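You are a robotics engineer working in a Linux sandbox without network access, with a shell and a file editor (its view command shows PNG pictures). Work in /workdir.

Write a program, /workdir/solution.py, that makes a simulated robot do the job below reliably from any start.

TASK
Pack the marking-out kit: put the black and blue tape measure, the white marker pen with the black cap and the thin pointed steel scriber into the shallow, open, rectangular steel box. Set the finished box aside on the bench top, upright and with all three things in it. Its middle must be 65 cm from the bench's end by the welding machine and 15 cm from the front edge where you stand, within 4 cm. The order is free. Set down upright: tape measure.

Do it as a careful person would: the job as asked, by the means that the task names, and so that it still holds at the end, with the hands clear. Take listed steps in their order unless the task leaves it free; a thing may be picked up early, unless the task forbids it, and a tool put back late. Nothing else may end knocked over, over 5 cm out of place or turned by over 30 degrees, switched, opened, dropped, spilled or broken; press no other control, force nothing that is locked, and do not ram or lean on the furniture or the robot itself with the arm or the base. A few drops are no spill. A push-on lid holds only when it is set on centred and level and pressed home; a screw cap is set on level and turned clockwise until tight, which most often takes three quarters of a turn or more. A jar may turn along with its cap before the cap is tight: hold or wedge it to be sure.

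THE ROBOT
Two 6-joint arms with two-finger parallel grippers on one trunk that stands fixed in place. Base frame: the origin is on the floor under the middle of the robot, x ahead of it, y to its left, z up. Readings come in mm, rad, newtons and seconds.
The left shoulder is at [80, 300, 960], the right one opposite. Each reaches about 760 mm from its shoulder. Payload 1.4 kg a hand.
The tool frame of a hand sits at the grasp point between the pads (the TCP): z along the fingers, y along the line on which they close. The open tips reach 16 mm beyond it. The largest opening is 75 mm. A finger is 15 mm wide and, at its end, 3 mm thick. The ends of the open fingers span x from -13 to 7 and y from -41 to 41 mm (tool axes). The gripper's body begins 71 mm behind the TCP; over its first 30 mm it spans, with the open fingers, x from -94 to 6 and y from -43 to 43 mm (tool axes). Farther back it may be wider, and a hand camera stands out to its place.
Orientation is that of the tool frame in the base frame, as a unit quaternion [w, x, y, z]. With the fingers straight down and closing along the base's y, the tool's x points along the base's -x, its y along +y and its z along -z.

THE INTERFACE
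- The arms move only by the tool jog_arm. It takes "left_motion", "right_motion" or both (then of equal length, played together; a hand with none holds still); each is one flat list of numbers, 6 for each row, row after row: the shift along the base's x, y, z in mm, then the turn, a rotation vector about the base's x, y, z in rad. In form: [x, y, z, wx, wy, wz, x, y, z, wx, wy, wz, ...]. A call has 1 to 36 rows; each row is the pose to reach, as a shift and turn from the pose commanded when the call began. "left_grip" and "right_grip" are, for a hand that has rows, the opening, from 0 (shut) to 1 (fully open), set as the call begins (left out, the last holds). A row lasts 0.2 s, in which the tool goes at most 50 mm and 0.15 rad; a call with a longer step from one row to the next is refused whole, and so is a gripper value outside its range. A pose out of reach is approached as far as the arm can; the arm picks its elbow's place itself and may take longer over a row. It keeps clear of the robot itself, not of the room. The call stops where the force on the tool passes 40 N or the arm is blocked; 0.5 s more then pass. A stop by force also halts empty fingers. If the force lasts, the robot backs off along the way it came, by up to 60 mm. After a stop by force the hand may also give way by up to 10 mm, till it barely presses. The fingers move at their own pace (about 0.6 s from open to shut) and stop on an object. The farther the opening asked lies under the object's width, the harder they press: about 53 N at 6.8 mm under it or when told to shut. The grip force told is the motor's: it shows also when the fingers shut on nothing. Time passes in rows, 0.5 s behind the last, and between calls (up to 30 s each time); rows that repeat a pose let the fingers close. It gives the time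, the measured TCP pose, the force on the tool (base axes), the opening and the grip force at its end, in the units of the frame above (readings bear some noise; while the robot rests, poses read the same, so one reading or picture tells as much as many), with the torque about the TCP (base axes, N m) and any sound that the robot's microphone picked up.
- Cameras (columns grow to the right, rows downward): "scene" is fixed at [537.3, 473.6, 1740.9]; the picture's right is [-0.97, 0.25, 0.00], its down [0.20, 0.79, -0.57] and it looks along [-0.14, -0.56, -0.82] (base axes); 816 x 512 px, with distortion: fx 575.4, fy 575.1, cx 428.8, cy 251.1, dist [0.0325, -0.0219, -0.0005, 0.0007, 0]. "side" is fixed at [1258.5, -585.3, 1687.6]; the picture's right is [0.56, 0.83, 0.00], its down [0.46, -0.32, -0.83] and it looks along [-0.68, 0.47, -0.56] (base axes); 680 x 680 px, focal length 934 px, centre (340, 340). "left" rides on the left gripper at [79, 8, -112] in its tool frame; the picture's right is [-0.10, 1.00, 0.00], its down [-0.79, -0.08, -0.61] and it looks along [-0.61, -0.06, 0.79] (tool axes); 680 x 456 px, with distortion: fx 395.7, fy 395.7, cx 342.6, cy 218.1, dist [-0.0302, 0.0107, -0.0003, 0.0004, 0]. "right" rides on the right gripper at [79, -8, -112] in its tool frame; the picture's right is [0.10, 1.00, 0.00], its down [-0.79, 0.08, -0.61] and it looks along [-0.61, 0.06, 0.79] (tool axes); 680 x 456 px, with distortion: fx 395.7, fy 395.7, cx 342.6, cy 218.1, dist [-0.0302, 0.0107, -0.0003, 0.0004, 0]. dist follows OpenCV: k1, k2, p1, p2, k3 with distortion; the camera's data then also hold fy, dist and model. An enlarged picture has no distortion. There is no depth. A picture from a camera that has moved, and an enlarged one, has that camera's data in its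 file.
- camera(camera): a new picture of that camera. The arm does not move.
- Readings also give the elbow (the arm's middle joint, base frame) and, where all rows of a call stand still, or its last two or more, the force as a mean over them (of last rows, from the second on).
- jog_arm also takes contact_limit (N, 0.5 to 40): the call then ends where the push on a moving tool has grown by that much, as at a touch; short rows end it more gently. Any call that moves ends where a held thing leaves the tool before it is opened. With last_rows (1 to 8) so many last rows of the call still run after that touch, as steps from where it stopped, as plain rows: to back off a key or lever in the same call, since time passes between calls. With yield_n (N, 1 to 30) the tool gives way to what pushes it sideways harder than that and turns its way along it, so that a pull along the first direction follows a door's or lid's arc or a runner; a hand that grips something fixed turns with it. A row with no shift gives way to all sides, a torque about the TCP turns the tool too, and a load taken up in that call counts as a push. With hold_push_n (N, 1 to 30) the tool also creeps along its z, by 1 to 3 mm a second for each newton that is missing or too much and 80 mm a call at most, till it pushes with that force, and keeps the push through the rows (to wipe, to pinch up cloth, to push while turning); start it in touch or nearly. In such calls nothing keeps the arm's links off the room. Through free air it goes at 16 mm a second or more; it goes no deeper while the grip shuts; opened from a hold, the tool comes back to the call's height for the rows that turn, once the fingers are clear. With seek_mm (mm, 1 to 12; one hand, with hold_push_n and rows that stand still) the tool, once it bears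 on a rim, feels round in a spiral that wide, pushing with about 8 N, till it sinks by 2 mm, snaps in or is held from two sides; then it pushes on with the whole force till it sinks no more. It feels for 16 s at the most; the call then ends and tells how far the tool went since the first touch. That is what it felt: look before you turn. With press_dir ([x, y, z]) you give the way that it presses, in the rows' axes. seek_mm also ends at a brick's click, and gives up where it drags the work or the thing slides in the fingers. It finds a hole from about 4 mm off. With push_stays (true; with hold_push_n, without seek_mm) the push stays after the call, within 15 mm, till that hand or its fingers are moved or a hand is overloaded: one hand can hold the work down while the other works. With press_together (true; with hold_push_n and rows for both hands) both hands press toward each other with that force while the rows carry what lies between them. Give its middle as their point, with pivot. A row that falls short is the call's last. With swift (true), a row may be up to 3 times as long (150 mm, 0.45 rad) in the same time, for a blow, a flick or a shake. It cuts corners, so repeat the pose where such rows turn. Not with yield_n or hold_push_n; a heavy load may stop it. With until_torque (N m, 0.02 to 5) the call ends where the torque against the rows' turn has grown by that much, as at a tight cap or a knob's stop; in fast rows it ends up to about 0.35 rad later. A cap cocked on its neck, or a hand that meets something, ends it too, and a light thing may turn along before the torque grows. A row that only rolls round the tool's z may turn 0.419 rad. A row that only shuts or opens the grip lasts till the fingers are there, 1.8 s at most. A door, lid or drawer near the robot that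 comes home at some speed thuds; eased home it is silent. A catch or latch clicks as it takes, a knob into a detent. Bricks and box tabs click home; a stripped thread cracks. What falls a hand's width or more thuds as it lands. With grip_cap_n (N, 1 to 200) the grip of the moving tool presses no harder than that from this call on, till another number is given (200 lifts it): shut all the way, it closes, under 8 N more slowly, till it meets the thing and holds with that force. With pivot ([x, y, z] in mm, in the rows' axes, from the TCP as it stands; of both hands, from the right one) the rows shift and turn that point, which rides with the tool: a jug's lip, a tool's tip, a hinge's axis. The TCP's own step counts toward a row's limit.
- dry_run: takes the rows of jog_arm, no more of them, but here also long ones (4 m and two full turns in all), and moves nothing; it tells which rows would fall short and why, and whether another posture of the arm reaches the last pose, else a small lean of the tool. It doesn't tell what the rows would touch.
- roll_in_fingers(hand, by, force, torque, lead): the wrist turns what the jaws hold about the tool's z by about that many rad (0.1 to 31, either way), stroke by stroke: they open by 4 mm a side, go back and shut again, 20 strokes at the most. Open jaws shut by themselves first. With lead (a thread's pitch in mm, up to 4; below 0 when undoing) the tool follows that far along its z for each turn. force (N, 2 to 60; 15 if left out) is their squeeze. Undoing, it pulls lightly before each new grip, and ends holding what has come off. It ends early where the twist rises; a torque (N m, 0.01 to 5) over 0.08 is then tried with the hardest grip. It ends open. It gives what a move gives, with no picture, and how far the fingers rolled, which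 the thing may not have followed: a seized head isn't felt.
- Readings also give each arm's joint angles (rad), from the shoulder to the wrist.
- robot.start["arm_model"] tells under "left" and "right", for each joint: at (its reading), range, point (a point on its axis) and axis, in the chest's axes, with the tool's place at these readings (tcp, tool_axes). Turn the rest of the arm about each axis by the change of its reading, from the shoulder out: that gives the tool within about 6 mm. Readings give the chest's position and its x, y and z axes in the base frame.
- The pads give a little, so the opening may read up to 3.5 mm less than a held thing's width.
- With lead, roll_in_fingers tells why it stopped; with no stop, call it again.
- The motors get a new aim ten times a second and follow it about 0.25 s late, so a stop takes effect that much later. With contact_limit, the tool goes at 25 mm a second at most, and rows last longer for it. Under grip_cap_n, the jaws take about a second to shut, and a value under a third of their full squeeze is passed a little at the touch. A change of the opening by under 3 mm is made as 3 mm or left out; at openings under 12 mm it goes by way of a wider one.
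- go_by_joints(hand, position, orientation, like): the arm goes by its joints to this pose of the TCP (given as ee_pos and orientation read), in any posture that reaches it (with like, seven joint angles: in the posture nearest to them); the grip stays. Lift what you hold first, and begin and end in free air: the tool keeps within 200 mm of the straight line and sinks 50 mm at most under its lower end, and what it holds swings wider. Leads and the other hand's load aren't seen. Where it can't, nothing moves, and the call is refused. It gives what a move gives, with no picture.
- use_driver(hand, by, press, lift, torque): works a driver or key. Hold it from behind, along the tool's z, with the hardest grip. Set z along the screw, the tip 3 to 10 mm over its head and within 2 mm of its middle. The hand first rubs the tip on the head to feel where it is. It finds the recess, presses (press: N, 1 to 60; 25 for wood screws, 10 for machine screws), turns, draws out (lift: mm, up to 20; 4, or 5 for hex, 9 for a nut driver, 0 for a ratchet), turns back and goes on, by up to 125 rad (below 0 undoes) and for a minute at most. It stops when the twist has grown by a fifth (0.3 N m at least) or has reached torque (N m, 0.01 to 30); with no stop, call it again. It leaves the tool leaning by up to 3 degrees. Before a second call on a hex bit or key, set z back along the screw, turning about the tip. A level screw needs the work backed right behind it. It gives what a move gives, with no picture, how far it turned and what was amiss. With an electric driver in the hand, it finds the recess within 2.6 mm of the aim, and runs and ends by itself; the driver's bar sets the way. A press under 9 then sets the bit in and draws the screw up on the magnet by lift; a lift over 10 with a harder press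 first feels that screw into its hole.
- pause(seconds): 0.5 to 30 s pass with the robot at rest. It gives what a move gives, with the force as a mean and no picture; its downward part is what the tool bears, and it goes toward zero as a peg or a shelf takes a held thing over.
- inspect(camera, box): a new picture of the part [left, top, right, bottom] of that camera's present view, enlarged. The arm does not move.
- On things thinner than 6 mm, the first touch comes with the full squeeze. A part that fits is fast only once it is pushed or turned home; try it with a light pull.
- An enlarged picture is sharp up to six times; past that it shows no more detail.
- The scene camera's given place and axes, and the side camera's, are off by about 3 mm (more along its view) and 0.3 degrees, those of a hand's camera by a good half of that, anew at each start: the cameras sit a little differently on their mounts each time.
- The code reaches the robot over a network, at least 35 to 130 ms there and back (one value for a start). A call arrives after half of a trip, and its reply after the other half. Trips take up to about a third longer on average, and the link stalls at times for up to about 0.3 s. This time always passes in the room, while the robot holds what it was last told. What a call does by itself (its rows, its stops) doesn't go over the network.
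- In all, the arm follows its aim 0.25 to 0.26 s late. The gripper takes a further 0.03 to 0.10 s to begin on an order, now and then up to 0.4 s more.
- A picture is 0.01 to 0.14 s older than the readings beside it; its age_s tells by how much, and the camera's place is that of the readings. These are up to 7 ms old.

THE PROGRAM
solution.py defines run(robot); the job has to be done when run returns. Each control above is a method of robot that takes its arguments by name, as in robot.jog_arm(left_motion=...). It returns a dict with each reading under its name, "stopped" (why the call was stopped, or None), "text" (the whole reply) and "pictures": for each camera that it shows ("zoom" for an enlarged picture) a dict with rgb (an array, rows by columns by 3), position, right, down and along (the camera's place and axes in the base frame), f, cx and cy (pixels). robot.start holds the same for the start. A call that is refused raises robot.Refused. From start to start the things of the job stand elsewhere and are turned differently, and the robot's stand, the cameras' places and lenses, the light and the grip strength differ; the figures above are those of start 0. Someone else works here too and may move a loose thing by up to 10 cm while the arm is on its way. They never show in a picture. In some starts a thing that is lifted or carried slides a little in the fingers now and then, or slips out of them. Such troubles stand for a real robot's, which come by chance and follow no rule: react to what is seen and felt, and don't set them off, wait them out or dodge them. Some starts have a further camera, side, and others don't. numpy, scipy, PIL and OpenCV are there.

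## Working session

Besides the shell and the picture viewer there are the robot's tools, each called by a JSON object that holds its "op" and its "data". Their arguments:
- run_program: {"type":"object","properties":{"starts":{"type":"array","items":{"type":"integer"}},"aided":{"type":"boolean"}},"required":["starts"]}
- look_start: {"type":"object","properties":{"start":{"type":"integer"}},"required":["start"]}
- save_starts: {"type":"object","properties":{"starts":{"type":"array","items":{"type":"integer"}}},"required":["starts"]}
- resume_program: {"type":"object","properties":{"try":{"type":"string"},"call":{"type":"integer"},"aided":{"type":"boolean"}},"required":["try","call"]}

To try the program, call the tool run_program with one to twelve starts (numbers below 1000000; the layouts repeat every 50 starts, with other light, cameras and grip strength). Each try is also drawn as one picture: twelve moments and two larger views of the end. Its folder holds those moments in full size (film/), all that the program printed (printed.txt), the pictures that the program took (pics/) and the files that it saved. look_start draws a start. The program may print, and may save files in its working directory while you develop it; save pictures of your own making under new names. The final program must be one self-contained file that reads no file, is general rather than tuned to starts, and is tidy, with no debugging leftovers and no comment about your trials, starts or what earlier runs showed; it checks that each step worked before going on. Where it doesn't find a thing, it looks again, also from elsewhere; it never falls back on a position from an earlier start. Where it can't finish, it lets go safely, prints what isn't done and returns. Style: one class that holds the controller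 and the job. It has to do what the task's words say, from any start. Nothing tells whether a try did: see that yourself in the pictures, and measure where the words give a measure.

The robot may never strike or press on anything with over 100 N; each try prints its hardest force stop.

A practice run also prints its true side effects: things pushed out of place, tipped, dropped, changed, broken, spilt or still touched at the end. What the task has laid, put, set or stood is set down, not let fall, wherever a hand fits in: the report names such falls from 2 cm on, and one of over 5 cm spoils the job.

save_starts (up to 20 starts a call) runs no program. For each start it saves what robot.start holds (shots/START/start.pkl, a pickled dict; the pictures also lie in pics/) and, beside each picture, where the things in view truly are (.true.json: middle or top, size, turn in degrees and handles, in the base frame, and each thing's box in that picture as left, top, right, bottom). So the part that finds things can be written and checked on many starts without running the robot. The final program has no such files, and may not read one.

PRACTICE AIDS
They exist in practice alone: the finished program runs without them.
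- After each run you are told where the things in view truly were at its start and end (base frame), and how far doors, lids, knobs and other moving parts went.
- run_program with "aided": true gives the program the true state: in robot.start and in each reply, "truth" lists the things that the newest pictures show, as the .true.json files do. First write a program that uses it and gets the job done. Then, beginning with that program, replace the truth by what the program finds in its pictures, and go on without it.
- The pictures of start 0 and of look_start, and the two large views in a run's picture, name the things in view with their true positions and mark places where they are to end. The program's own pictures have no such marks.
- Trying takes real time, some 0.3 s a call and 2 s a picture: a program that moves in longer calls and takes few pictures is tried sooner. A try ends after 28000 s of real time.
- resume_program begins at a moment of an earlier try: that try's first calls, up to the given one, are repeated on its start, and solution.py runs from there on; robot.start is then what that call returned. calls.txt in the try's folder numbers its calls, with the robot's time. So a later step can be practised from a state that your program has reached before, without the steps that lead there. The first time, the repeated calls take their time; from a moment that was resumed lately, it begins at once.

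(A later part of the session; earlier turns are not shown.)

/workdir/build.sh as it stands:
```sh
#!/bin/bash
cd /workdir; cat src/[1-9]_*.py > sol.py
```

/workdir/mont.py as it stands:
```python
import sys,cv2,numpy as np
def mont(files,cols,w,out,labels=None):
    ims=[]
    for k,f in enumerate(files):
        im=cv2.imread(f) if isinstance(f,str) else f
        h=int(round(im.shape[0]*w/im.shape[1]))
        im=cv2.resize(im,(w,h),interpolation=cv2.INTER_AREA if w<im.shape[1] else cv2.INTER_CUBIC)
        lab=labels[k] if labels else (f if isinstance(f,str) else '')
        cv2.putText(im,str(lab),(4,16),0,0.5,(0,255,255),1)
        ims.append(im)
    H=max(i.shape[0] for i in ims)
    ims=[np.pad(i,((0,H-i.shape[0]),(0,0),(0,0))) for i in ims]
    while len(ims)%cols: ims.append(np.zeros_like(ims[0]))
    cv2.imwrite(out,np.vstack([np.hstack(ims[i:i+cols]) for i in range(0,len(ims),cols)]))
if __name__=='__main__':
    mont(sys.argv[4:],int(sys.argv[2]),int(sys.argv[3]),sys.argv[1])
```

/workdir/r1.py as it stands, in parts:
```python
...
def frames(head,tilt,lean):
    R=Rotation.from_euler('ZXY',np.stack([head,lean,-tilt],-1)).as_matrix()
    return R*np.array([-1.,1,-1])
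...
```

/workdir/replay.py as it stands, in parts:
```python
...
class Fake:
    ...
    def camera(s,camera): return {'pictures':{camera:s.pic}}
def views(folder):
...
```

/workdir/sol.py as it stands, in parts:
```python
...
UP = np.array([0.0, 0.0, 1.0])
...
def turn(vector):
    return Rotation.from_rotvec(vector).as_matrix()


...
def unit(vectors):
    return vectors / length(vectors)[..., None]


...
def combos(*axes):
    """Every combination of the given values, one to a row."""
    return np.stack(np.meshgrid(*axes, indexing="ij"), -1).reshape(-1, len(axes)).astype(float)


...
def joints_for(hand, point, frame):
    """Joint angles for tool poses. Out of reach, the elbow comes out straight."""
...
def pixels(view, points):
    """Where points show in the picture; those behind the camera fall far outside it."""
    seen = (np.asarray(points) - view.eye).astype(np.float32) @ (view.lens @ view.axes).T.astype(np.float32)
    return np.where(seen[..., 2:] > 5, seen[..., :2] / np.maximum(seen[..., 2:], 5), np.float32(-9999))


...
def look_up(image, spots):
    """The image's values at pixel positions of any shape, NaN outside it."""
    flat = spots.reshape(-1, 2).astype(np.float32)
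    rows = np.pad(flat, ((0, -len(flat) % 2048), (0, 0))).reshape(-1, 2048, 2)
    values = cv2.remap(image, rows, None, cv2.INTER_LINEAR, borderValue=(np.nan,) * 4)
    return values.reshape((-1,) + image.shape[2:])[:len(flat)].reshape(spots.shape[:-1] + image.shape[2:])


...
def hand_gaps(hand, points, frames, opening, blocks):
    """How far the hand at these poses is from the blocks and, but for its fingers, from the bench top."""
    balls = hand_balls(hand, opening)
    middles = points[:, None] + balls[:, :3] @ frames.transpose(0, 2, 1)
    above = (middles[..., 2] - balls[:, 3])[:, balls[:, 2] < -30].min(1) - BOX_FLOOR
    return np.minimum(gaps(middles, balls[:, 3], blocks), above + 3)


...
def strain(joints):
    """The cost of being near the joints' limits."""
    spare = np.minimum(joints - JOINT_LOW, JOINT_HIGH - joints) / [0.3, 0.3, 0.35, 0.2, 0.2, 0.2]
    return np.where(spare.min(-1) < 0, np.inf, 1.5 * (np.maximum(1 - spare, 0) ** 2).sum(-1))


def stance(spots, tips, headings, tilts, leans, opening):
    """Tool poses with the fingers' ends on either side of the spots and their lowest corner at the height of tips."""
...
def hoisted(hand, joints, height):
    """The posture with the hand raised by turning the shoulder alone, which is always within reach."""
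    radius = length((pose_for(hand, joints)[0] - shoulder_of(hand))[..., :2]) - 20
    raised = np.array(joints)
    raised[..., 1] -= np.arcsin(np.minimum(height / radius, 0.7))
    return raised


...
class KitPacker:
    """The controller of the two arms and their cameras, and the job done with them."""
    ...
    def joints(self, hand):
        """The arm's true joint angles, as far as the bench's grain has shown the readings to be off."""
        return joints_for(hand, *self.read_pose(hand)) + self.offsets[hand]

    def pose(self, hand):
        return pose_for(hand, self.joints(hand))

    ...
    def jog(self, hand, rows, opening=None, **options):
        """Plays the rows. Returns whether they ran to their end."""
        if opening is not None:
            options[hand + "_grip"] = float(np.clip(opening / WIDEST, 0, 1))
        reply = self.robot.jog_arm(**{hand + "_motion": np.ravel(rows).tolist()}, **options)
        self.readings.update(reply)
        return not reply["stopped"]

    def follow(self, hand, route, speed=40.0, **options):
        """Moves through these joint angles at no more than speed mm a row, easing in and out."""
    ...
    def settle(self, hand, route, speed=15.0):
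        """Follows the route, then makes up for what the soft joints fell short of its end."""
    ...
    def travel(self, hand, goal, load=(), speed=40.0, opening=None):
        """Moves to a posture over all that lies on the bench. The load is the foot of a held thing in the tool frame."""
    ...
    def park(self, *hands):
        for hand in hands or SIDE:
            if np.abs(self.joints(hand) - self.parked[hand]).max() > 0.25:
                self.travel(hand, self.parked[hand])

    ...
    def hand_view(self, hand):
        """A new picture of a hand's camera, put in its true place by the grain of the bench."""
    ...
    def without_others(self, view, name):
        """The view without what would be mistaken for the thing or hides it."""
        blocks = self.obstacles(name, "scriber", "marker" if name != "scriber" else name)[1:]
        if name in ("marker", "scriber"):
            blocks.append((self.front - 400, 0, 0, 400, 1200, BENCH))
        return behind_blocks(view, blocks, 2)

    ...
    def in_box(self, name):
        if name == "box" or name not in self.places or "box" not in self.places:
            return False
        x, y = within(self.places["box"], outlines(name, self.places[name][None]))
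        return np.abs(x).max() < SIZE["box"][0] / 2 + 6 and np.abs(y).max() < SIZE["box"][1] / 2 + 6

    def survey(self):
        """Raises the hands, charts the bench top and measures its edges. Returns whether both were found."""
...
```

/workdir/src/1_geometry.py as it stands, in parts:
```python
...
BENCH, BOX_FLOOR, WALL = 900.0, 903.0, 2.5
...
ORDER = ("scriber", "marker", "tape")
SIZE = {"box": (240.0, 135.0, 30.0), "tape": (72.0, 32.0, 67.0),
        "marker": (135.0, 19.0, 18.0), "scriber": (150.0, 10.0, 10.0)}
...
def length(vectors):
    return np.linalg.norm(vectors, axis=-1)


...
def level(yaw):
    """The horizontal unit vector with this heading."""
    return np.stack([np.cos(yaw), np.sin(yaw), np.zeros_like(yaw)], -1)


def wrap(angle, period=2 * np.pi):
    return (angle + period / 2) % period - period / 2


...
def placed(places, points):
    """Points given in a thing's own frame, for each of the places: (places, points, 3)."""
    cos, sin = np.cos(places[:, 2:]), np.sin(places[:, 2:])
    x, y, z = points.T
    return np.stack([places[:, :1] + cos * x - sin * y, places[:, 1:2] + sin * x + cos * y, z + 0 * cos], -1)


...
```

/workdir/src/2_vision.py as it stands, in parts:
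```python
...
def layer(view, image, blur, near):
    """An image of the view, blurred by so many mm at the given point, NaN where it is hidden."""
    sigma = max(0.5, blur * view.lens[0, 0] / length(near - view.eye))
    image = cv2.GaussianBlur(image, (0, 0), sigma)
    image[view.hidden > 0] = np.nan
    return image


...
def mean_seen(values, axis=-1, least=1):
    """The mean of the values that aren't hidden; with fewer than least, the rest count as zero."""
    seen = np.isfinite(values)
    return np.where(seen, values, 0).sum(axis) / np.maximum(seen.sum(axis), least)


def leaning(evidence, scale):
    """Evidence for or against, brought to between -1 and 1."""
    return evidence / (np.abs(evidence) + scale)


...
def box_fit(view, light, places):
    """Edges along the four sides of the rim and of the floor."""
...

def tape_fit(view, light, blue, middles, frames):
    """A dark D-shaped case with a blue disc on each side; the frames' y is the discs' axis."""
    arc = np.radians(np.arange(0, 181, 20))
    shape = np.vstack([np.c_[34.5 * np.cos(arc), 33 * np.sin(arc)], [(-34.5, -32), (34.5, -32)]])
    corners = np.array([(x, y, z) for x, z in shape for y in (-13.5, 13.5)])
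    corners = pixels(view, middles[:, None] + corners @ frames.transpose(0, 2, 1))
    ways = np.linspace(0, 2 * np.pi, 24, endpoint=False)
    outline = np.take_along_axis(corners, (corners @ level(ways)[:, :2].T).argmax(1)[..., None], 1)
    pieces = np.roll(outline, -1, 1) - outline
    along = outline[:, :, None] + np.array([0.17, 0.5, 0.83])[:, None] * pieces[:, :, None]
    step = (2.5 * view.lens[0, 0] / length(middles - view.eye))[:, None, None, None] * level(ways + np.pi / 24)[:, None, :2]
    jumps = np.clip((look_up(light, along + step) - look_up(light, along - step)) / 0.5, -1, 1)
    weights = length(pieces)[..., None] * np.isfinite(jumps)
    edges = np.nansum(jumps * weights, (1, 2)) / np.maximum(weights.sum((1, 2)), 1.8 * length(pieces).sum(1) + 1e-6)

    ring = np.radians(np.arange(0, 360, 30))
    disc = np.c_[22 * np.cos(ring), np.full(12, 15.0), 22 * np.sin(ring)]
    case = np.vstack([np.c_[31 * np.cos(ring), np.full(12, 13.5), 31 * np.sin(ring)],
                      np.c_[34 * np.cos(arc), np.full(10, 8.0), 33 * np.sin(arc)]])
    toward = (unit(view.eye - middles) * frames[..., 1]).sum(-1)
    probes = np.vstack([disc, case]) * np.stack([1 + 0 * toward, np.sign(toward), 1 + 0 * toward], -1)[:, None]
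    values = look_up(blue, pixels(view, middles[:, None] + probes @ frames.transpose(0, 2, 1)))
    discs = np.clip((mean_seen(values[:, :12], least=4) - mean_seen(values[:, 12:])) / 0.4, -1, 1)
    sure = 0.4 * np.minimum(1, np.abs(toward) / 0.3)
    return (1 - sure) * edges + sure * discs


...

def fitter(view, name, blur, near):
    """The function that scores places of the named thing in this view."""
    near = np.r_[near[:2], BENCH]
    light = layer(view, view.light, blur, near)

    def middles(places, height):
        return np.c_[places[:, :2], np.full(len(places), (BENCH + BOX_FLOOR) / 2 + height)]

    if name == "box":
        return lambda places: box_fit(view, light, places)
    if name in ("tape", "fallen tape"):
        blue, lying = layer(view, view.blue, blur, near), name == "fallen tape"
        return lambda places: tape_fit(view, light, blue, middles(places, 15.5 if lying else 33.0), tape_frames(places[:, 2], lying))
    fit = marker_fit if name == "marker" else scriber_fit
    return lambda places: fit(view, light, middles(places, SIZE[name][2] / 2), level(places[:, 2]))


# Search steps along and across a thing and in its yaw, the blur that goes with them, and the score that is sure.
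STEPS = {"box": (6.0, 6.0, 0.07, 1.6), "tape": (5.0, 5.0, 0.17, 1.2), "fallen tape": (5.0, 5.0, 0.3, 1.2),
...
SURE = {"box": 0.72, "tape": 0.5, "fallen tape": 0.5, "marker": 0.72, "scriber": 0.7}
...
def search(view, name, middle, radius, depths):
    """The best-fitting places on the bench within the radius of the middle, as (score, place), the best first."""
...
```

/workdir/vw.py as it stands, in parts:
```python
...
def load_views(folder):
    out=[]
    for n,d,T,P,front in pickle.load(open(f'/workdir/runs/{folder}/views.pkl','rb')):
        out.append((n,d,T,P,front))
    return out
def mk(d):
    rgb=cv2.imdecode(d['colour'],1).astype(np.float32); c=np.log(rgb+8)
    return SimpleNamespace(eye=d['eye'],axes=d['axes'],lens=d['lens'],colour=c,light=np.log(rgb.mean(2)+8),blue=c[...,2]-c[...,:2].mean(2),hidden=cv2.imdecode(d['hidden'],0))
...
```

View /workdir/v/a.png

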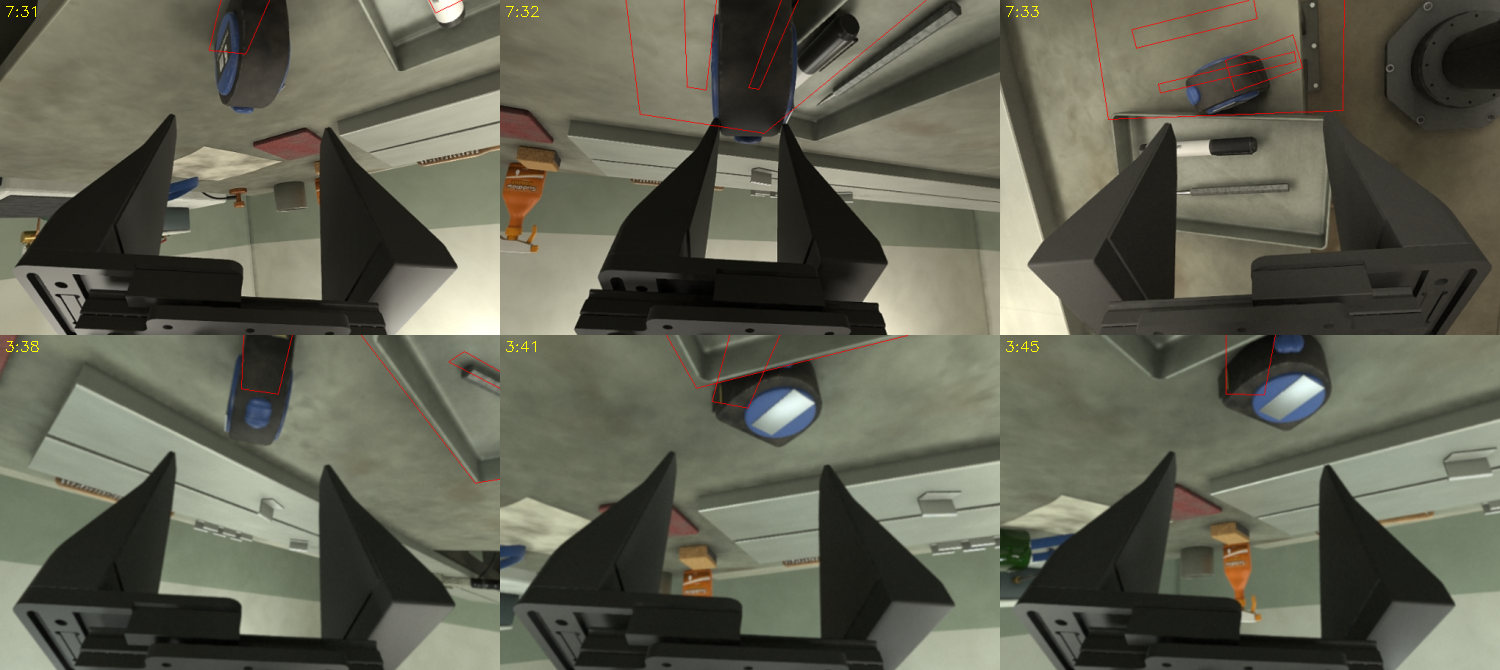

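```bash
cd /workdir && cat > i5.py <<'E'
from vw import *
def face(v,centre,frame,y,R=50,step=0.25):
    g=combos(-np.arange(-R,R,step),[y],np.arange(-R,R,step))[:,[2,1,0]]
    n=int(2*R/step)
    c=look_up(v.colour,pixels(v,centre+g@frame.T)).reshape(n,n,3)
    im=np.clip(np.nan_to_num(np.exp(c)-8)*1.6,0,255).astype(np.uint8)[:,:,::-1].copy()
    for k in range(0,n,40): im[k,::4]=255; im[::4,k]=255
    return im
ims=[];labs=[]
for f in ['011_start1','011_start3','011_start5','011_start7','011_start17','011_start25']:
    V=load_views(f); e=V[13]; v=mk(e[1]); p=V[14][3].get('tape'); t=e[2]['tape']
    fr=turn(t[2]*UP); c=np.r_[p[:2],933]; side=np.sign((v.eye-c)@fr[:,1])
    ims.append(face(v,c,fr,14.5*side)); labs.append('%s side %d %.2f'%(f[9:],side,unit(v.eye-c)@fr[:,1]))
V=load_views('011_start3')
for k in (45,43):
    e=V[k]; v=mk(e[1]); t=e[2]['tape']
    ims.append(face(v,np.r_[t[:2],916],turn(t[2]*UP)@turn([-np.pi/2,0,0]),-14.5)); labs.append('lying %d'%k)
mont(ims,4,400,'v/a.png',labs)
E
python3 i5.py
```

```text
(no output)
```

View /workdir/v/a.png

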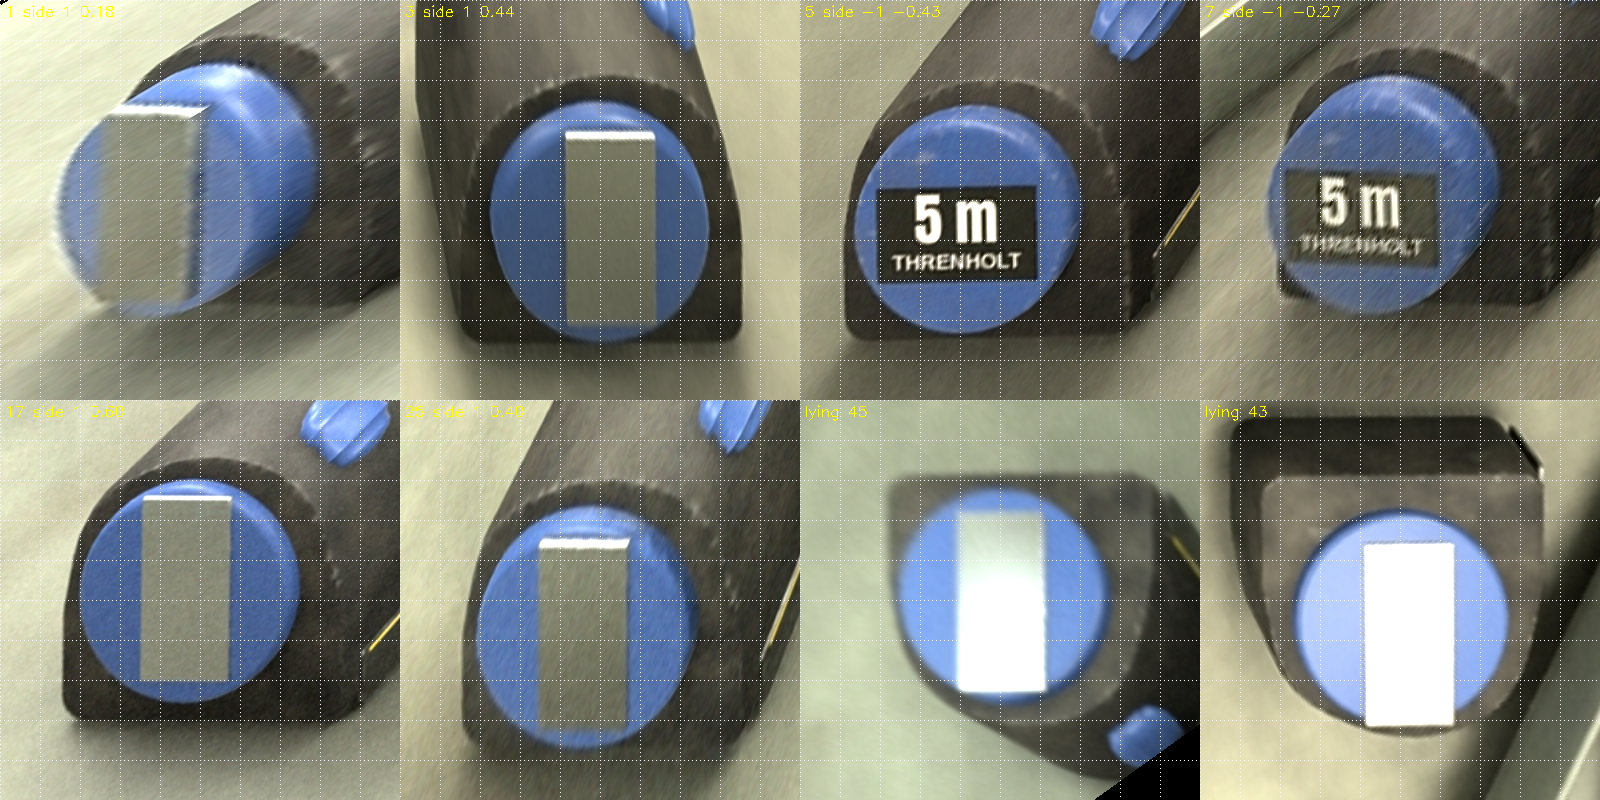

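```bash
cd /workdir && cat > src/dev_touch.py <<'E'

def run(robot):
    j=KitPacker(robot); j.survey(); h='left'; j.park('right')
    L=open('log.txt','w')
    for (x,y,hd,tilt,lean) in [(520,400,0,0,0),(600,400,0,30,0),(660,400,0,41,0),(660,400,0,46,0),(660,400,0,50,0),(660,400,0,54,0),(640,400,0,41,12),(640,400,0,41,-12),(660,400,0,50,12),(660,400,0,50,-12),(450,380,110,-38,0)]:
        p,R=stance(np.array([[x,y,909.]]),900.0,np.radians([hd]),np.radians([tilt]),np.radians([lean]),52)
        q=joints_for(h,p[0],R[0])
        if not np.isfinite(strain(q)): print(tilt,lean,'unreach',q.round(2),file=L); continue
        j.travel(h,hoisted(h,q,55),opening=52); o=j.offsets[h].copy(); j.hand_view(h)
        j.settle(h,[hoisted(h,q,20)]); s=''
        for k in range(9):
            j.follow(h,[hoisted(h,j.joints(h),-4.0)],6.0)
            s+=' %.1f(%.0f,%.2f)'%(j.pose(h)[0][2]-p[0,2],j.readings[h+'_ft_force'][2],j.readings[h+'_wrist_torque'][1])
        print(tilt,lean,'gap %.1f'%hand_gaps(h,p,R,52,[])[0],s,file=L)
        j.follow(h,[hoisted(h,q,25)],10); j.settle(h,[hoisted(h,q,20)])
        try:
            j.jog(h,np.zeros((12,6)),hold_push_n=4,press_dir=[0,0,-1])
            print('   push',(j.pose(h)[0]-p[0]).round(1),j.readings[h+'_ft_force'],j.readings['text'][:150].replace('\n','|') if tilt==0 else '',file=L)
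        except robot.Refused as e: print('   refused',e,file=L)
        j.follow(h,[hoisted(h,q,55)],10)
    L.close()
E
cat sol.py src/dev_touch.py > solution.py
```

```text
(no output)
```

{"op": "run_program", "data": {"starts": [0], "aided": true}}

```text
start 0: the program ran to its end; ended at 351 s after 220 calls; force stops 0; side effects: none; picture: runs/012_start0/film.png
truly, at the start (base frame, mm): tape measure middle [478.0, -298.0, 933.0], turned -2.0 degrees; steel tray top [510.0, -60.0, 903.0], turned 4.0 degrees; scriber middle [468.0, 172.0, 905.0], turned -93.0 degrees; steel tray middle [510.0, -60.0, 915.0], turned 4.0 degrees; marker pen middle [552.0, 187.0, 909.0], turned 52.0 degrees; front strip on the welding bench top [500.0, -120.0, 900.0], turned -90.0 degrees
truly, at the end (base frame, mm): tape measure middle [478.0, -298.0, 933.0], turned -2.0 degrees; steel tray top [510.0, -60.0, 903.0], turned 4.0 degrees; scriber middle [468.0, 172.0, 905.0], turned -93.0 degrees; steel tray middle [510.0, -60.0, 915.0], turned 4.0 degrees; marker pen middle [552.0, 187.0, 909.0], turned 52.0 degrees; front strip on the welding bench top [500.0, -120.0, 900.0], turned -90.0 degrees
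```

```bash
cd /workdir && cat runs/012_start0/log.txt
```

```text
0 0 unreach [0.2  1.19 0.24 1.71 0.   0.2 ]
30 0 gap 42.1  19.9(1,0.03) 15.1(2,0.07) 9.8(0,0.01) 7.6(0,0.06) 3.4(1,0.06) 2.9(1,-0.04) 2.8(4,-0.01) 2.4(4,0.14) 2.2(5,0.03)
   push [2.1 0.  4. ] [3.9, 1.4, 3.7] 
41 0 gap 36.5  11.9(-1,-0.02) 9.5(-1,-0.07) 8.9(1,0.04) 8.5(2,0.10) 4.1(-1,-0.03) 3.9(0,-0.05) 3.9(2,0.07) 3.4(2,0.03) 3.2(7,0.20)
   push [2.4 1.1 4.3] [3.8, 1.8, 3.7] 
46 0 gap 23.4  11.0(-2,-0.12) 10.9(2,0.04) 10.6(-0,-0.04) 9.3(2,0.06) 5.1(0,0.04) 4.6(1,-0.02) 4.5(2,0.13) 4.2(3,0.05) 3.9(4,0.04)
   push [2.8 0.6 5. ] [4.7, 1.3, 3.1] 
50 0 gap 12.7  16.3(2,0.04) 15.4(2,0.11) 12.7(2,0.08) 8.5(2,0.05) 5.6(1,-0.02) 5.2(1,-0.03) 4.9(4,0.16) 4.6(4,0.07) 4.5(3,0.07)
   push [4.6 1.2 5.4] [-0.5, 0.8, 1.9] 
54 0 gap 1.8  17.3(2,0.07) 13.0(1,0.05) 7.6(1,0.02) 5.7(0,0.01) 5.9(2,0.09) 5.3(2,-0.01) 5.4(4,0.12) 5.0(6,0.14) 4.5(5,0.03)
   push [4.3 0.9 7.4] [1.9, 0.3, 5.0] 
41 12 gap 35.4  11.7(0,-0.02) 7.7(0,-0.05) 6.6(2,0.14) 3.1(1,0.00) 2.9(2,0.05) 2.7(4,0.06) 2.8(5,0.14) 2.4(5,0.09) 1.9(6,0.17)
   push [2.9 1.1 3.4] [3.6, -0.5, 6.8] 
41 -12 gap 35.4  16.8(2,0.04) 14.8(0,0.01) 11.4(1,0.04) 9.0(1,0.02) 4.7(0,0.02) 2.2(-0,-0.05) 1.9(1,-0.04) 1.9(4,0.14) 1.6(2,-0.04)
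   push [2.2 1.7 2.4] [4.3, 1.3, 5.4] 
50 12 gap 19.8  17.7(1,0.09) 14.4(-1,0.01) 10.1(1,0.07) 6.2(1,0.00) 4.1(2,0.04) 3.8(1,-0.03) 3.6(3,0.06) 3.2(4,0.03) 2.8(4,0.03)
   push [1.2 0.3 4.3] [-0.4, -0.1, 1.1] 
50 -12 gap 16.4  15.3(2,0.04) 9.8(0,0.01) 8.7(3,0.07) 4.8(1,0.06) 3.5(1,-0.03) 3.3(3,0.12) 2.9(4,0.11) 2.7(4,0.01) 2.5(6,0.22)
   push [3.7 1.7 3.5] [5.3, 2.1, 4.2] 
-38 0 gap 4.3  11.5(0,0.06) 9.9(1,-0.03) 5.7(1,0.01) 2.5(1,0.02) 1.4(2,0.03) 1.5(2,0.05) 1.2(5,0.07) 1.5(7,0.10) 2.6(7,0.09)
   push [2.8 2.9 0.6] [1.0, 1.4, 4.2] 
```

```bash
cd /workdir && python3 - <<'E'
s=open('src/2_vision.py').read()
a=s.index('def tape_fit'); b=s.index('def fitter')
s=s[:a]+'''def tape_fit(view, strange, blue, middles, frames):
    """A D-shaped case, dark or blue within its outline, with a blue disc on the side that faces the camera."""
    arc, ring = np.radians(np.arange(0, 181, 20)), np.radians([0, 25, 52, 128, 155, 180, 205, 232, 308, 335])

    def circle(angles, radius, y):
        return np.c_[radius * np.cos(angles), np.full(len(angles), y), radius * np.sin(angles)]

    def shown(points):
        return pixels(view, middles[:, None] + points @ frames.transpose(0, 2, 1))

    corners = shown(np.vstack([*(circle(arc, 33.0, y) for y in (-13, 13)), combos((-34.5, 34.5), (-13, 13), [-32.5])]))
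    ways = np.linspace(0, 2 * np.pi, 24, endpoint=False)
    outline = np.take_along_axis(corners, (corners @ level(ways)[:, :2].T).argmax(1)[..., None], 1)
    pieces = np.roll(outline, -1, 1) - outline
    along = outline[:, :, None] + np.array([0.12, 0.37, 0.63, 0.88])[:, None] * pieces[:, :, None]
    step = (2.2 * view.lens[0, 0] / length(middles - view.eye))[:, None, None, None] * level(ways + np.pi / 24)[:, None, :2]
    jumps = leaning(look_up(strange, along - step) - look_up(strange, along + step), 0.15)
    weights = length(pieces)[..., None] * np.isfinite(jumps)
    edges = np.nansum(jumps * weights, (1, 2)) / np.maximum(weights.sum((1, 2)), 2 * length(pieces).sum(1) + 1e-6)

    toward = np.einsum("nij,ni->nj", frames, unit(view.eye - middles))
    side = np.where(np.arange(3) == 1, np.sign(toward), 1)[:, None]
    disc = mean_seen(look_up(blue, shown(circle(ring, 23.5, 15.5) * side)), least=4)
    face = mean_seen(look_up(blue, shown(np.vstack([circle(ring, 32.0, 14.0), combos((-30, 30), [13], [-29])]) * side)))
    rim = circle(np.radians(np.arange(0, 360, 20)), 33.0, 3.0)
    rim = mean_seen(np.where(toward @ rim.T > 3, look_up(blue, shown(rim * side)), np.nan), least=6)
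    share = 0.4 * np.clip((np.abs(toward[:, 1]) - 0.05) / 0.3, 0, 1)
    return (1 - share) * edges / 0.8 + share * (disc - face - np.maximum(rim - 0.25, 0))


def frames_of(name, yaws):
    """The own axes of a thing at these yaws. A fallen tape's yaw points from its round top to its flat foot."""
    return turn(np.multiply.outer(yaws, UP)) @ (np.array([(0, 0, -1.0), (-1, 0, 0), (0, 1, 0)]) if name == "fallen tape" else np.eye(3))


'''+s[b:]
a=s.index('    def middles(places, height)'); b=s.index('# Search steps')
s=s[:a]+'''    def middles(places):
        return np.c_[places[:, :2], np.full(len(places), (BENCH + BOX_FLOOR + SIZE[name][2]) / 2)]

    if name == "box":
        return lambda places: box_fit(view, light, places)
    if name in ("tape", "fallen tape"):
        blue = layer(view, view.blue, blur, near)
        blue = np.clip((blue - np.median(view.blue[::8, ::8]) - 0.2) / 0.2, 0, 1)
        return lambda places: tape_fit(view, 0.8 * blue - light, blue, middles(places), frames_of(name, places[:, 2]))
    fit = marker_fit if name == "marker" else scriber_fit
    return lambda places: fit(view, light, middles(places), level(places[:, 2]))


'''.replace("        return lambda places: tape_fit(view, 0.8 * blue - light,","        strange = 0.8 * blue - light\n        return lambda places: tape_fit(view, strange,")+s[b:]
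open('src/2_vision.py','w').write(s)
s=open('src/1_geometry.py').read()
s=s.replace('"tape": (72.0, 32.0, 67.0),','"tape": (72.0, 32.0, 66.0), "fallen tape": (66.0, 68.0, 32.0),')
open('src/1_geometry.py','w').write(s)
E
./build.sh
cat > ev.py <<'E'
from vw import *
import glob,os
from multiprocessing import Pool
cv2.setNumThreads(1)
def one(a):
    f,name=a; out=[]
    for k,(n,d,T,P,front) in enumerate(load_views(f)):
        if k<5 or name not in T or front is None: continue
        v=mk(d); t=T[name]; j=KitPacker.__new__(KitPacker); j.front=front; j.places=dict(P)
        lying=name=='tape' and t[3]<925
        g=placed(t[None,:3],combos(np.linspace(-.5,.5,7)*SIZE[name][0],np.linspace(-.5,.5,3)*SIZE[name][1],[900+SIZE[name][2]*.6]))
        if name in P and length(P[name][:2]-t[:2])>40 or name not in P and k>18: continue
        w=j.without_others(v,name)
        vis=np.isfinite(look_up(layer(w,w.light,1,g[0,0]),pixels(w,g))).mean()
        if vis<0.6: continue
        steep=unit(v.eye-g[0,0])[2]
        if name=='tape':
            A,B=('fallen tape','tape') if lying else ('tape','fallen tape')
            r=search(w,A,t[:2],45,(0,999)); other=search(w,B,t[:2],45,(0,999))[0][0]
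        else:
            r=search(w,name,t[:2],70,(0,999)); other=max([x[0] for x in r if length(x[1][:2]-t[:2])>35 or abs(wrap(x[1][2]-t[2],np.pi))>0.3],default=0)
        e=r[0][1]-t[:3]
        out.append((f,k,n[0],lying,j.in_box(name),round(vis,2),round(steep,2),round(r[0][0],2),round(other,2),int(length(e[:2])),int(np.degrees(wrap(e[2],np.pi)))))
    return out
if __name__=='__main__':
    name=sys.argv[1]; F=[os.path.basename(os.path.dirname(p)) for pat in sys.argv[3:] for p in glob.glob(f'runs/{pat}/views.pkl')]
    with Pool(2) as p: R=sum(p.map(one,[(f,name) for f in F]),[])
    for key in sorted({r[2:5] for r in R}):
        S=np.array([r[7:] for r in R if r[2:5]==key],float)
        print(key,len(S),'true',np.percentile(S[:,0],[0,10,50]).round(2),'other',np.percentile(S[:,1],[50,90,100]).round(2),'margin',np.percentile(S[:,0]-S[:,1],[0,10]).round(2),'yaw',np.percentile(abs(S[:,3]),[50,90,100]).round())
    for r in sorted(R,key=lambda r:min(r[7]-SURE[name],r[7]-r[8]))[:int(sys.argv[2])]: print(*r)
E
time python3 ev.py tape 12 '011*'
```

```text
('h', np.False_, False) 27 true [0.64 0.67 0.77] other [0.52 0.7  0.78] margin [0.05 0.13] yaw [ 3. 20. 78.]
('h', np.False_, np.True_) 5 true [0.66 0.69 0.74] other [0.5  0.54 0.55] margin [0.11 0.16] yaw [ 1. 21. 23.]
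('h', np.True_, np.False_) 6 true [0.88 0.9  0.96] other [0.78 0.82 0.84] margin [0.09 0.12] yaw [86. 89. 89.]
('s', np.False_, False) 60 true [0.68 0.7  0.78] other [0.59 0.71 0.72] margin [-0.03 -0.  ] yaw [ 3. 24. 44.]
('s', np.False_, np.True_) 6 true [0.86 0.9  0.96] other [0.68 0.68 0.68] margin [0.26 0.26] yaw [ 3. 40. 75.]
('s', np.True_, np.False_) 12 true [0.77 0.77 0.78] other [0.8  0.83 0.83] margin [-0.06 -0.05] yaw [84. 89. 89.]
011_start3 52 s True False 0.9 0.84 0.77 0.83 2 -85
011_start3 49 s True False 0.9 0.84 0.78 0.83 3 -71
011_start3 53 s True False 0.9 0.84 0.77 0.82 3 -73
011_start3 50 s True False 0.9 0.84 0.78 0.82 3 -72
011_start25 11 s False False 1.0 0.81 0.69 0.72 7 -2
011_start25 19 s False False 1.0 0.81 0.68 0.71 10 44
011_start25 16 s False False 1.0 0.81 0.69 0.71 8 -1
011_start25 28 s False False 1.0 0.81 0.69 0.71 11 43
011_start25 14 s False False 1.0 0.81 0.69 0.7 8 -2
011_start25 24 s False False 1.0 0.81 0.7 0.71 7 -3
011_start25 12 s False False 1.0 0.81 0.69 0.69 5 -2
011_start25 32 s False False 1.0 0.81 0.7 0.7 10 43
real	0m18.407s
user	0m32.570s
sys	0m0.231s
```

```bash
cd /workdir && cat > i6.py <<'E'
from vw import *
import sys
def over(f,k):
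    n,d,T,P,front=load_views(f)[k]; v=mk(d); t=T['tape']; ims=[]
    c=pixels(v,np.r_[t[:2],925]); R=75*v.lens[0,0]/length(v.eye-np.r_[t[:2],925]); Z=300/(2*R)
    M=np.array([[Z,0,150-Z*c[0]],[0,Z,150-Z*c[1]]])
    base=cv2.warpAffine(cv2.imdecode(d['colour'],1)[:,:,::-1].copy(),M,(300,300),flags=cv2.INTER_CUBIC)
    for name in('tape','fallen tape'):
        s,p=search(v,name,t[:2],45,(0,999))[0]; im=cv2.convertScaleAbs(base,alpha=1.4)
        F=frames_of(name,p[2]); m=np.r_[p[:2],901.5+SIZE[name][2]/2]; arc=np.radians(np.arange(0,181,20)); ring=np.radians(np.arange(0,360,20))
        for y in(-13,13):
            pts=np.vstack([np.c_[33*np.cos(arc),0*arc+y,33*np.sin(arc)],[(-34.5,y,-32.5),(34.5,y,-32.5)]])
            cv2.polylines(im,[((pixels(v,m+pts@F.T)-c)*Z+150).astype(np.int32)],True,(0,255,0),1)
        y=15.5*np.sign((v.eye-m)@F[:,1])
        cv2.polylines(im,[((pixels(v,m+np.c_[23.5*np.cos(ring),0*ring+y,23.5*np.sin(ring)]@F.T)-c)*Z+150).astype(np.int32)],True,(0,0,255),1)
        cv2.putText(im,'%.2f'%s,(5,290),0,.6,(0,255,255),1); ims.append(im)
    b=np.clip((v.blue-np.median(v.blue[::8,::8])-0.2)/0.2,0,1)
    ims.append(cv2.cvtColor(cv2.warpAffine((b*255).astype(np.uint8),M,(300,300)),cv2.COLOR_GRAY2BGR))
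    return ims
ims=[]
for a in sys.argv[1:]: f,k=a.split(':'); ims+=over(f,int(k))
mont(ims,6,260,'v/a.png')
E
python3 i6.py 011_start25:19 011_start25:13 011_start3:52 011_start3:13 011_start7:33 011_start1:13
```

```text
(no output)
```

View /workdir/v/a.png

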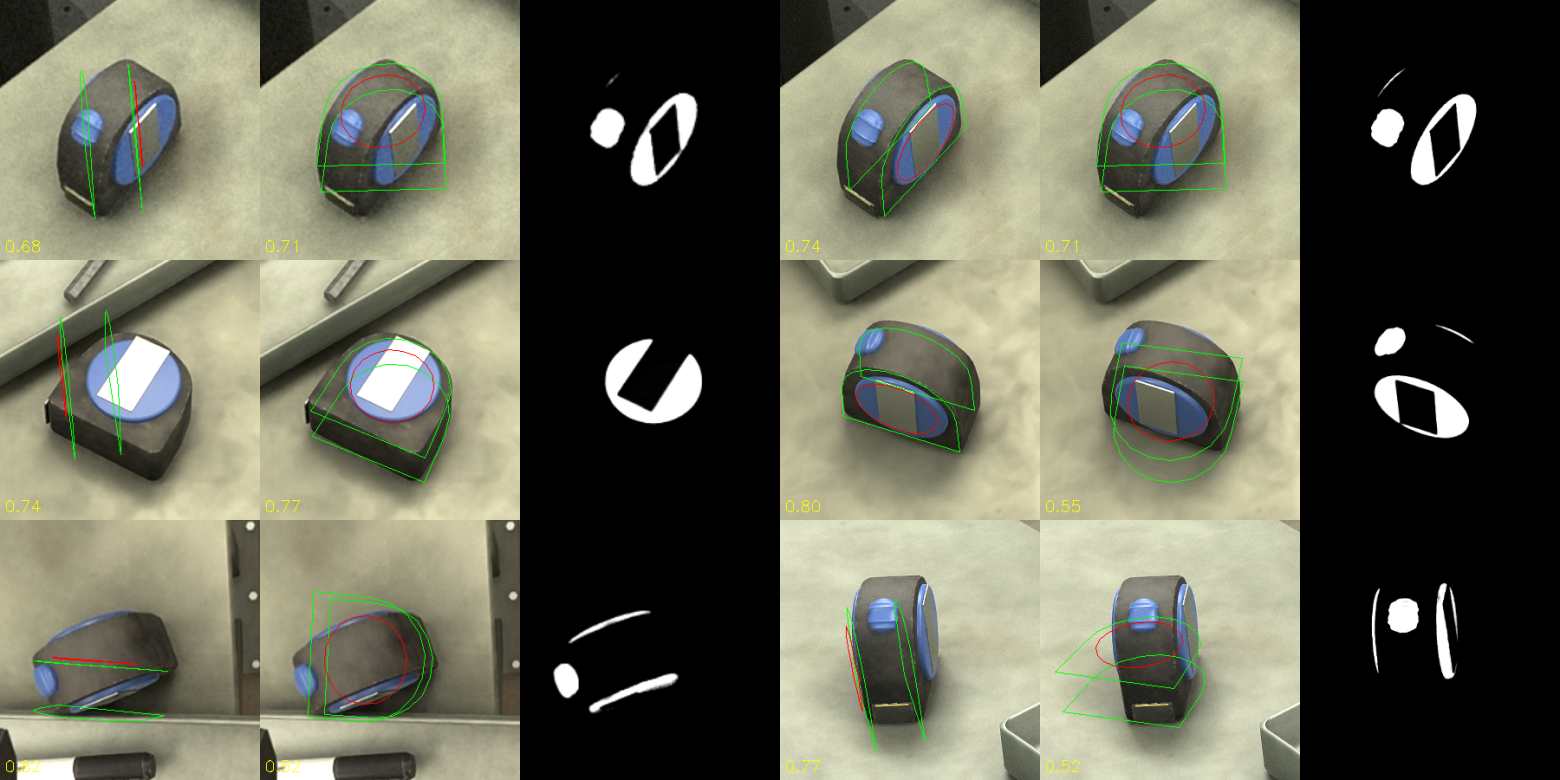

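```bash
cd /workdir && python3 - <<'E'
s=open('src/2_vision.py').read()
a=s.index('def tape_fit'); b=s.index('def frames_of')
s=s[:a]+'''def tape_fit(view, strange, blue, middles, frames):
    """A D-shaped case, dark or blue within its outline, with a blue disc on its side and a blue button on its rim."""
    def circle(degrees, radius, y):
        angles = np.radians(degrees)
        return np.c_[radius * np.cos(angles), np.full(len(angles), y), radius * np.sin(angles)]

    toward = np.einsum("nij,ni->nj", frames, unit(view.eye - middles))
    toward, side = np.where(np.arange(3) == 1, np.abs(toward), toward), np.where(np.arange(3) == 1, np.sign(toward), 1)

    def shown(points):
        return pixels(view, middles[:, None] + (points * side[:, None]) @ frames.transpose(0, 2, 1))

    corners = [circle(np.arange(0, 181, 20), 33.5, y) for y in (-15.5, 15.5)] + [circle(np.arange(0, 360, 30), 26, 18.5)]
    corners = shown(np.vstack([*corners, combos((-34.5, 34.5), (-15.5, 15.5), [-32.5])]))
    ways = np.linspace(0, 2 * np.pi, 24, endpoint=False)
    outline = np.take_along_axis(corners, (corners @ level(ways)[:, :2].T).argmax(1)[..., None], 1)
    pieces = np.roll(outline, -1, 1) - outline
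    along = outline[:, :, None] + np.array([0.17, 0.5, 0.83])[:, None] * pieces[:, :, None]
    step = (2.2 * view.lens[0, 0] / length(middles - view.eye))[:, None, None, None] * level(ways + np.pi / 24)[:, None, :2]
    jumps = np.clip((look_up(strange, along - step) - look_up(strange, along + step)) / 0.45, -1, 1)
    weights = length(pieces)[..., None] * np.isfinite(jumps)
    edges = np.nansum(jumps * weights, (1, 2)) / np.maximum(weights.sum((1, 2)), 1.8 * length(pieces).sum(1) + 1e-6)

    disc = mean_seen(look_up(blue, shown(circle([0, 25, 52, 128, 155, 180, 205, 232, 308, 335], 24.0, 18.0))), least=4)
    button = np.nan_to_num(look_up(blue, shown(circle([45, 135], 35.0, 0.0)))).max(1)
    rim = np.vstack([circle([-20, 5, 80, 100, 175, 200], 33.5, y) for y in (-9, 0, 9)])
    rim = np.where(toward @ (rim * [1, 0, 1]).T > 5, look_up(blue, shown(rim)), np.nan)
    face = look_up(blue, shown(np.vstack([circle(np.arange(0, 360, 30), 32.0, 17.5), combos((-30, 30), [16], [-29])])))
    stray = mean_seen(rim, least=4) + mean_seen(face) * np.minimum(1, 2 * toward[:, 1])
    return 0.55 * edges + 0.45 * (np.minimum(1, 1.15 * disc + 0.2 * button) - stray)


'''+s[b:]
open('src/2_vision.py','w').write(s)
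t=open('i6.py').read().replace("for y in(-13,13)","for y in(-15.5,15.5)").replace("y=15.5*np.sign","y=18*np.sign")
open('i6.py','w').write(t)
E
./build.sh; python3 ev.py tape 8 '011*'; python3 i6.py 011_start25:19 011_start3:52 011_start7:33 011_start1:13
```

```text
('h', np.False_, False) 27 true [0.63 0.73 0.83] other [0.5  0.73 0.75] margin [0.05 0.1 ] yaw [ 2.  8. 58.]
('h', np.False_, np.True_) 5 true [0.77 0.79 0.83] other [0.59 0.6  0.6 ] margin [0.17 0.19] yaw [2. 3. 4.]
('h', np.True_, np.False_) 6 true [0.88 0.94 1.  ] other [0.61 0.63 0.63] margin [0.27 0.32] yaw [88. 89. 89.]
('s', np.False_, False) 60 true [0.83 0.85 0.92] other [0.56 0.7  0.73] margin [0.14 0.17] yaw [ 2.  5. 11.]
('s', np.False_, np.True_) 6 true [0.85 0.9  0.98] other [0.68 0.76 0.77] margin [0.16 0.18] yaw [3. 4. 4.]
('s', np.True_, np.False_) 12 true [0.84 0.84 0.85] other [0.74 0.81 0.81] margin [0.03 0.03] yaw [87. 89. 89.]
011_start3 44 s True False 0.9 0.84 0.84 0.81 3 -87
011_start3 47 s True False 0.9 0.84 0.84 0.81 3 -87
011_start3 46 s True False 0.9 0.84 0.85 0.81 3 -87
011_start17 27 h False False 1.0 0.12 0.8 0.75 45 -4
011_start3 33 h False False 1.0 0.16 0.81 0.75 24 1
011_start3 26 h False False 1.0 0.16 0.8 0.72 30 3
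011_start3 50 s True False 0.9 0.84 0.84 0.75 4 -86
011_start3 52 s True False 0.9 0.84 0.85 0.75 4 -87
```

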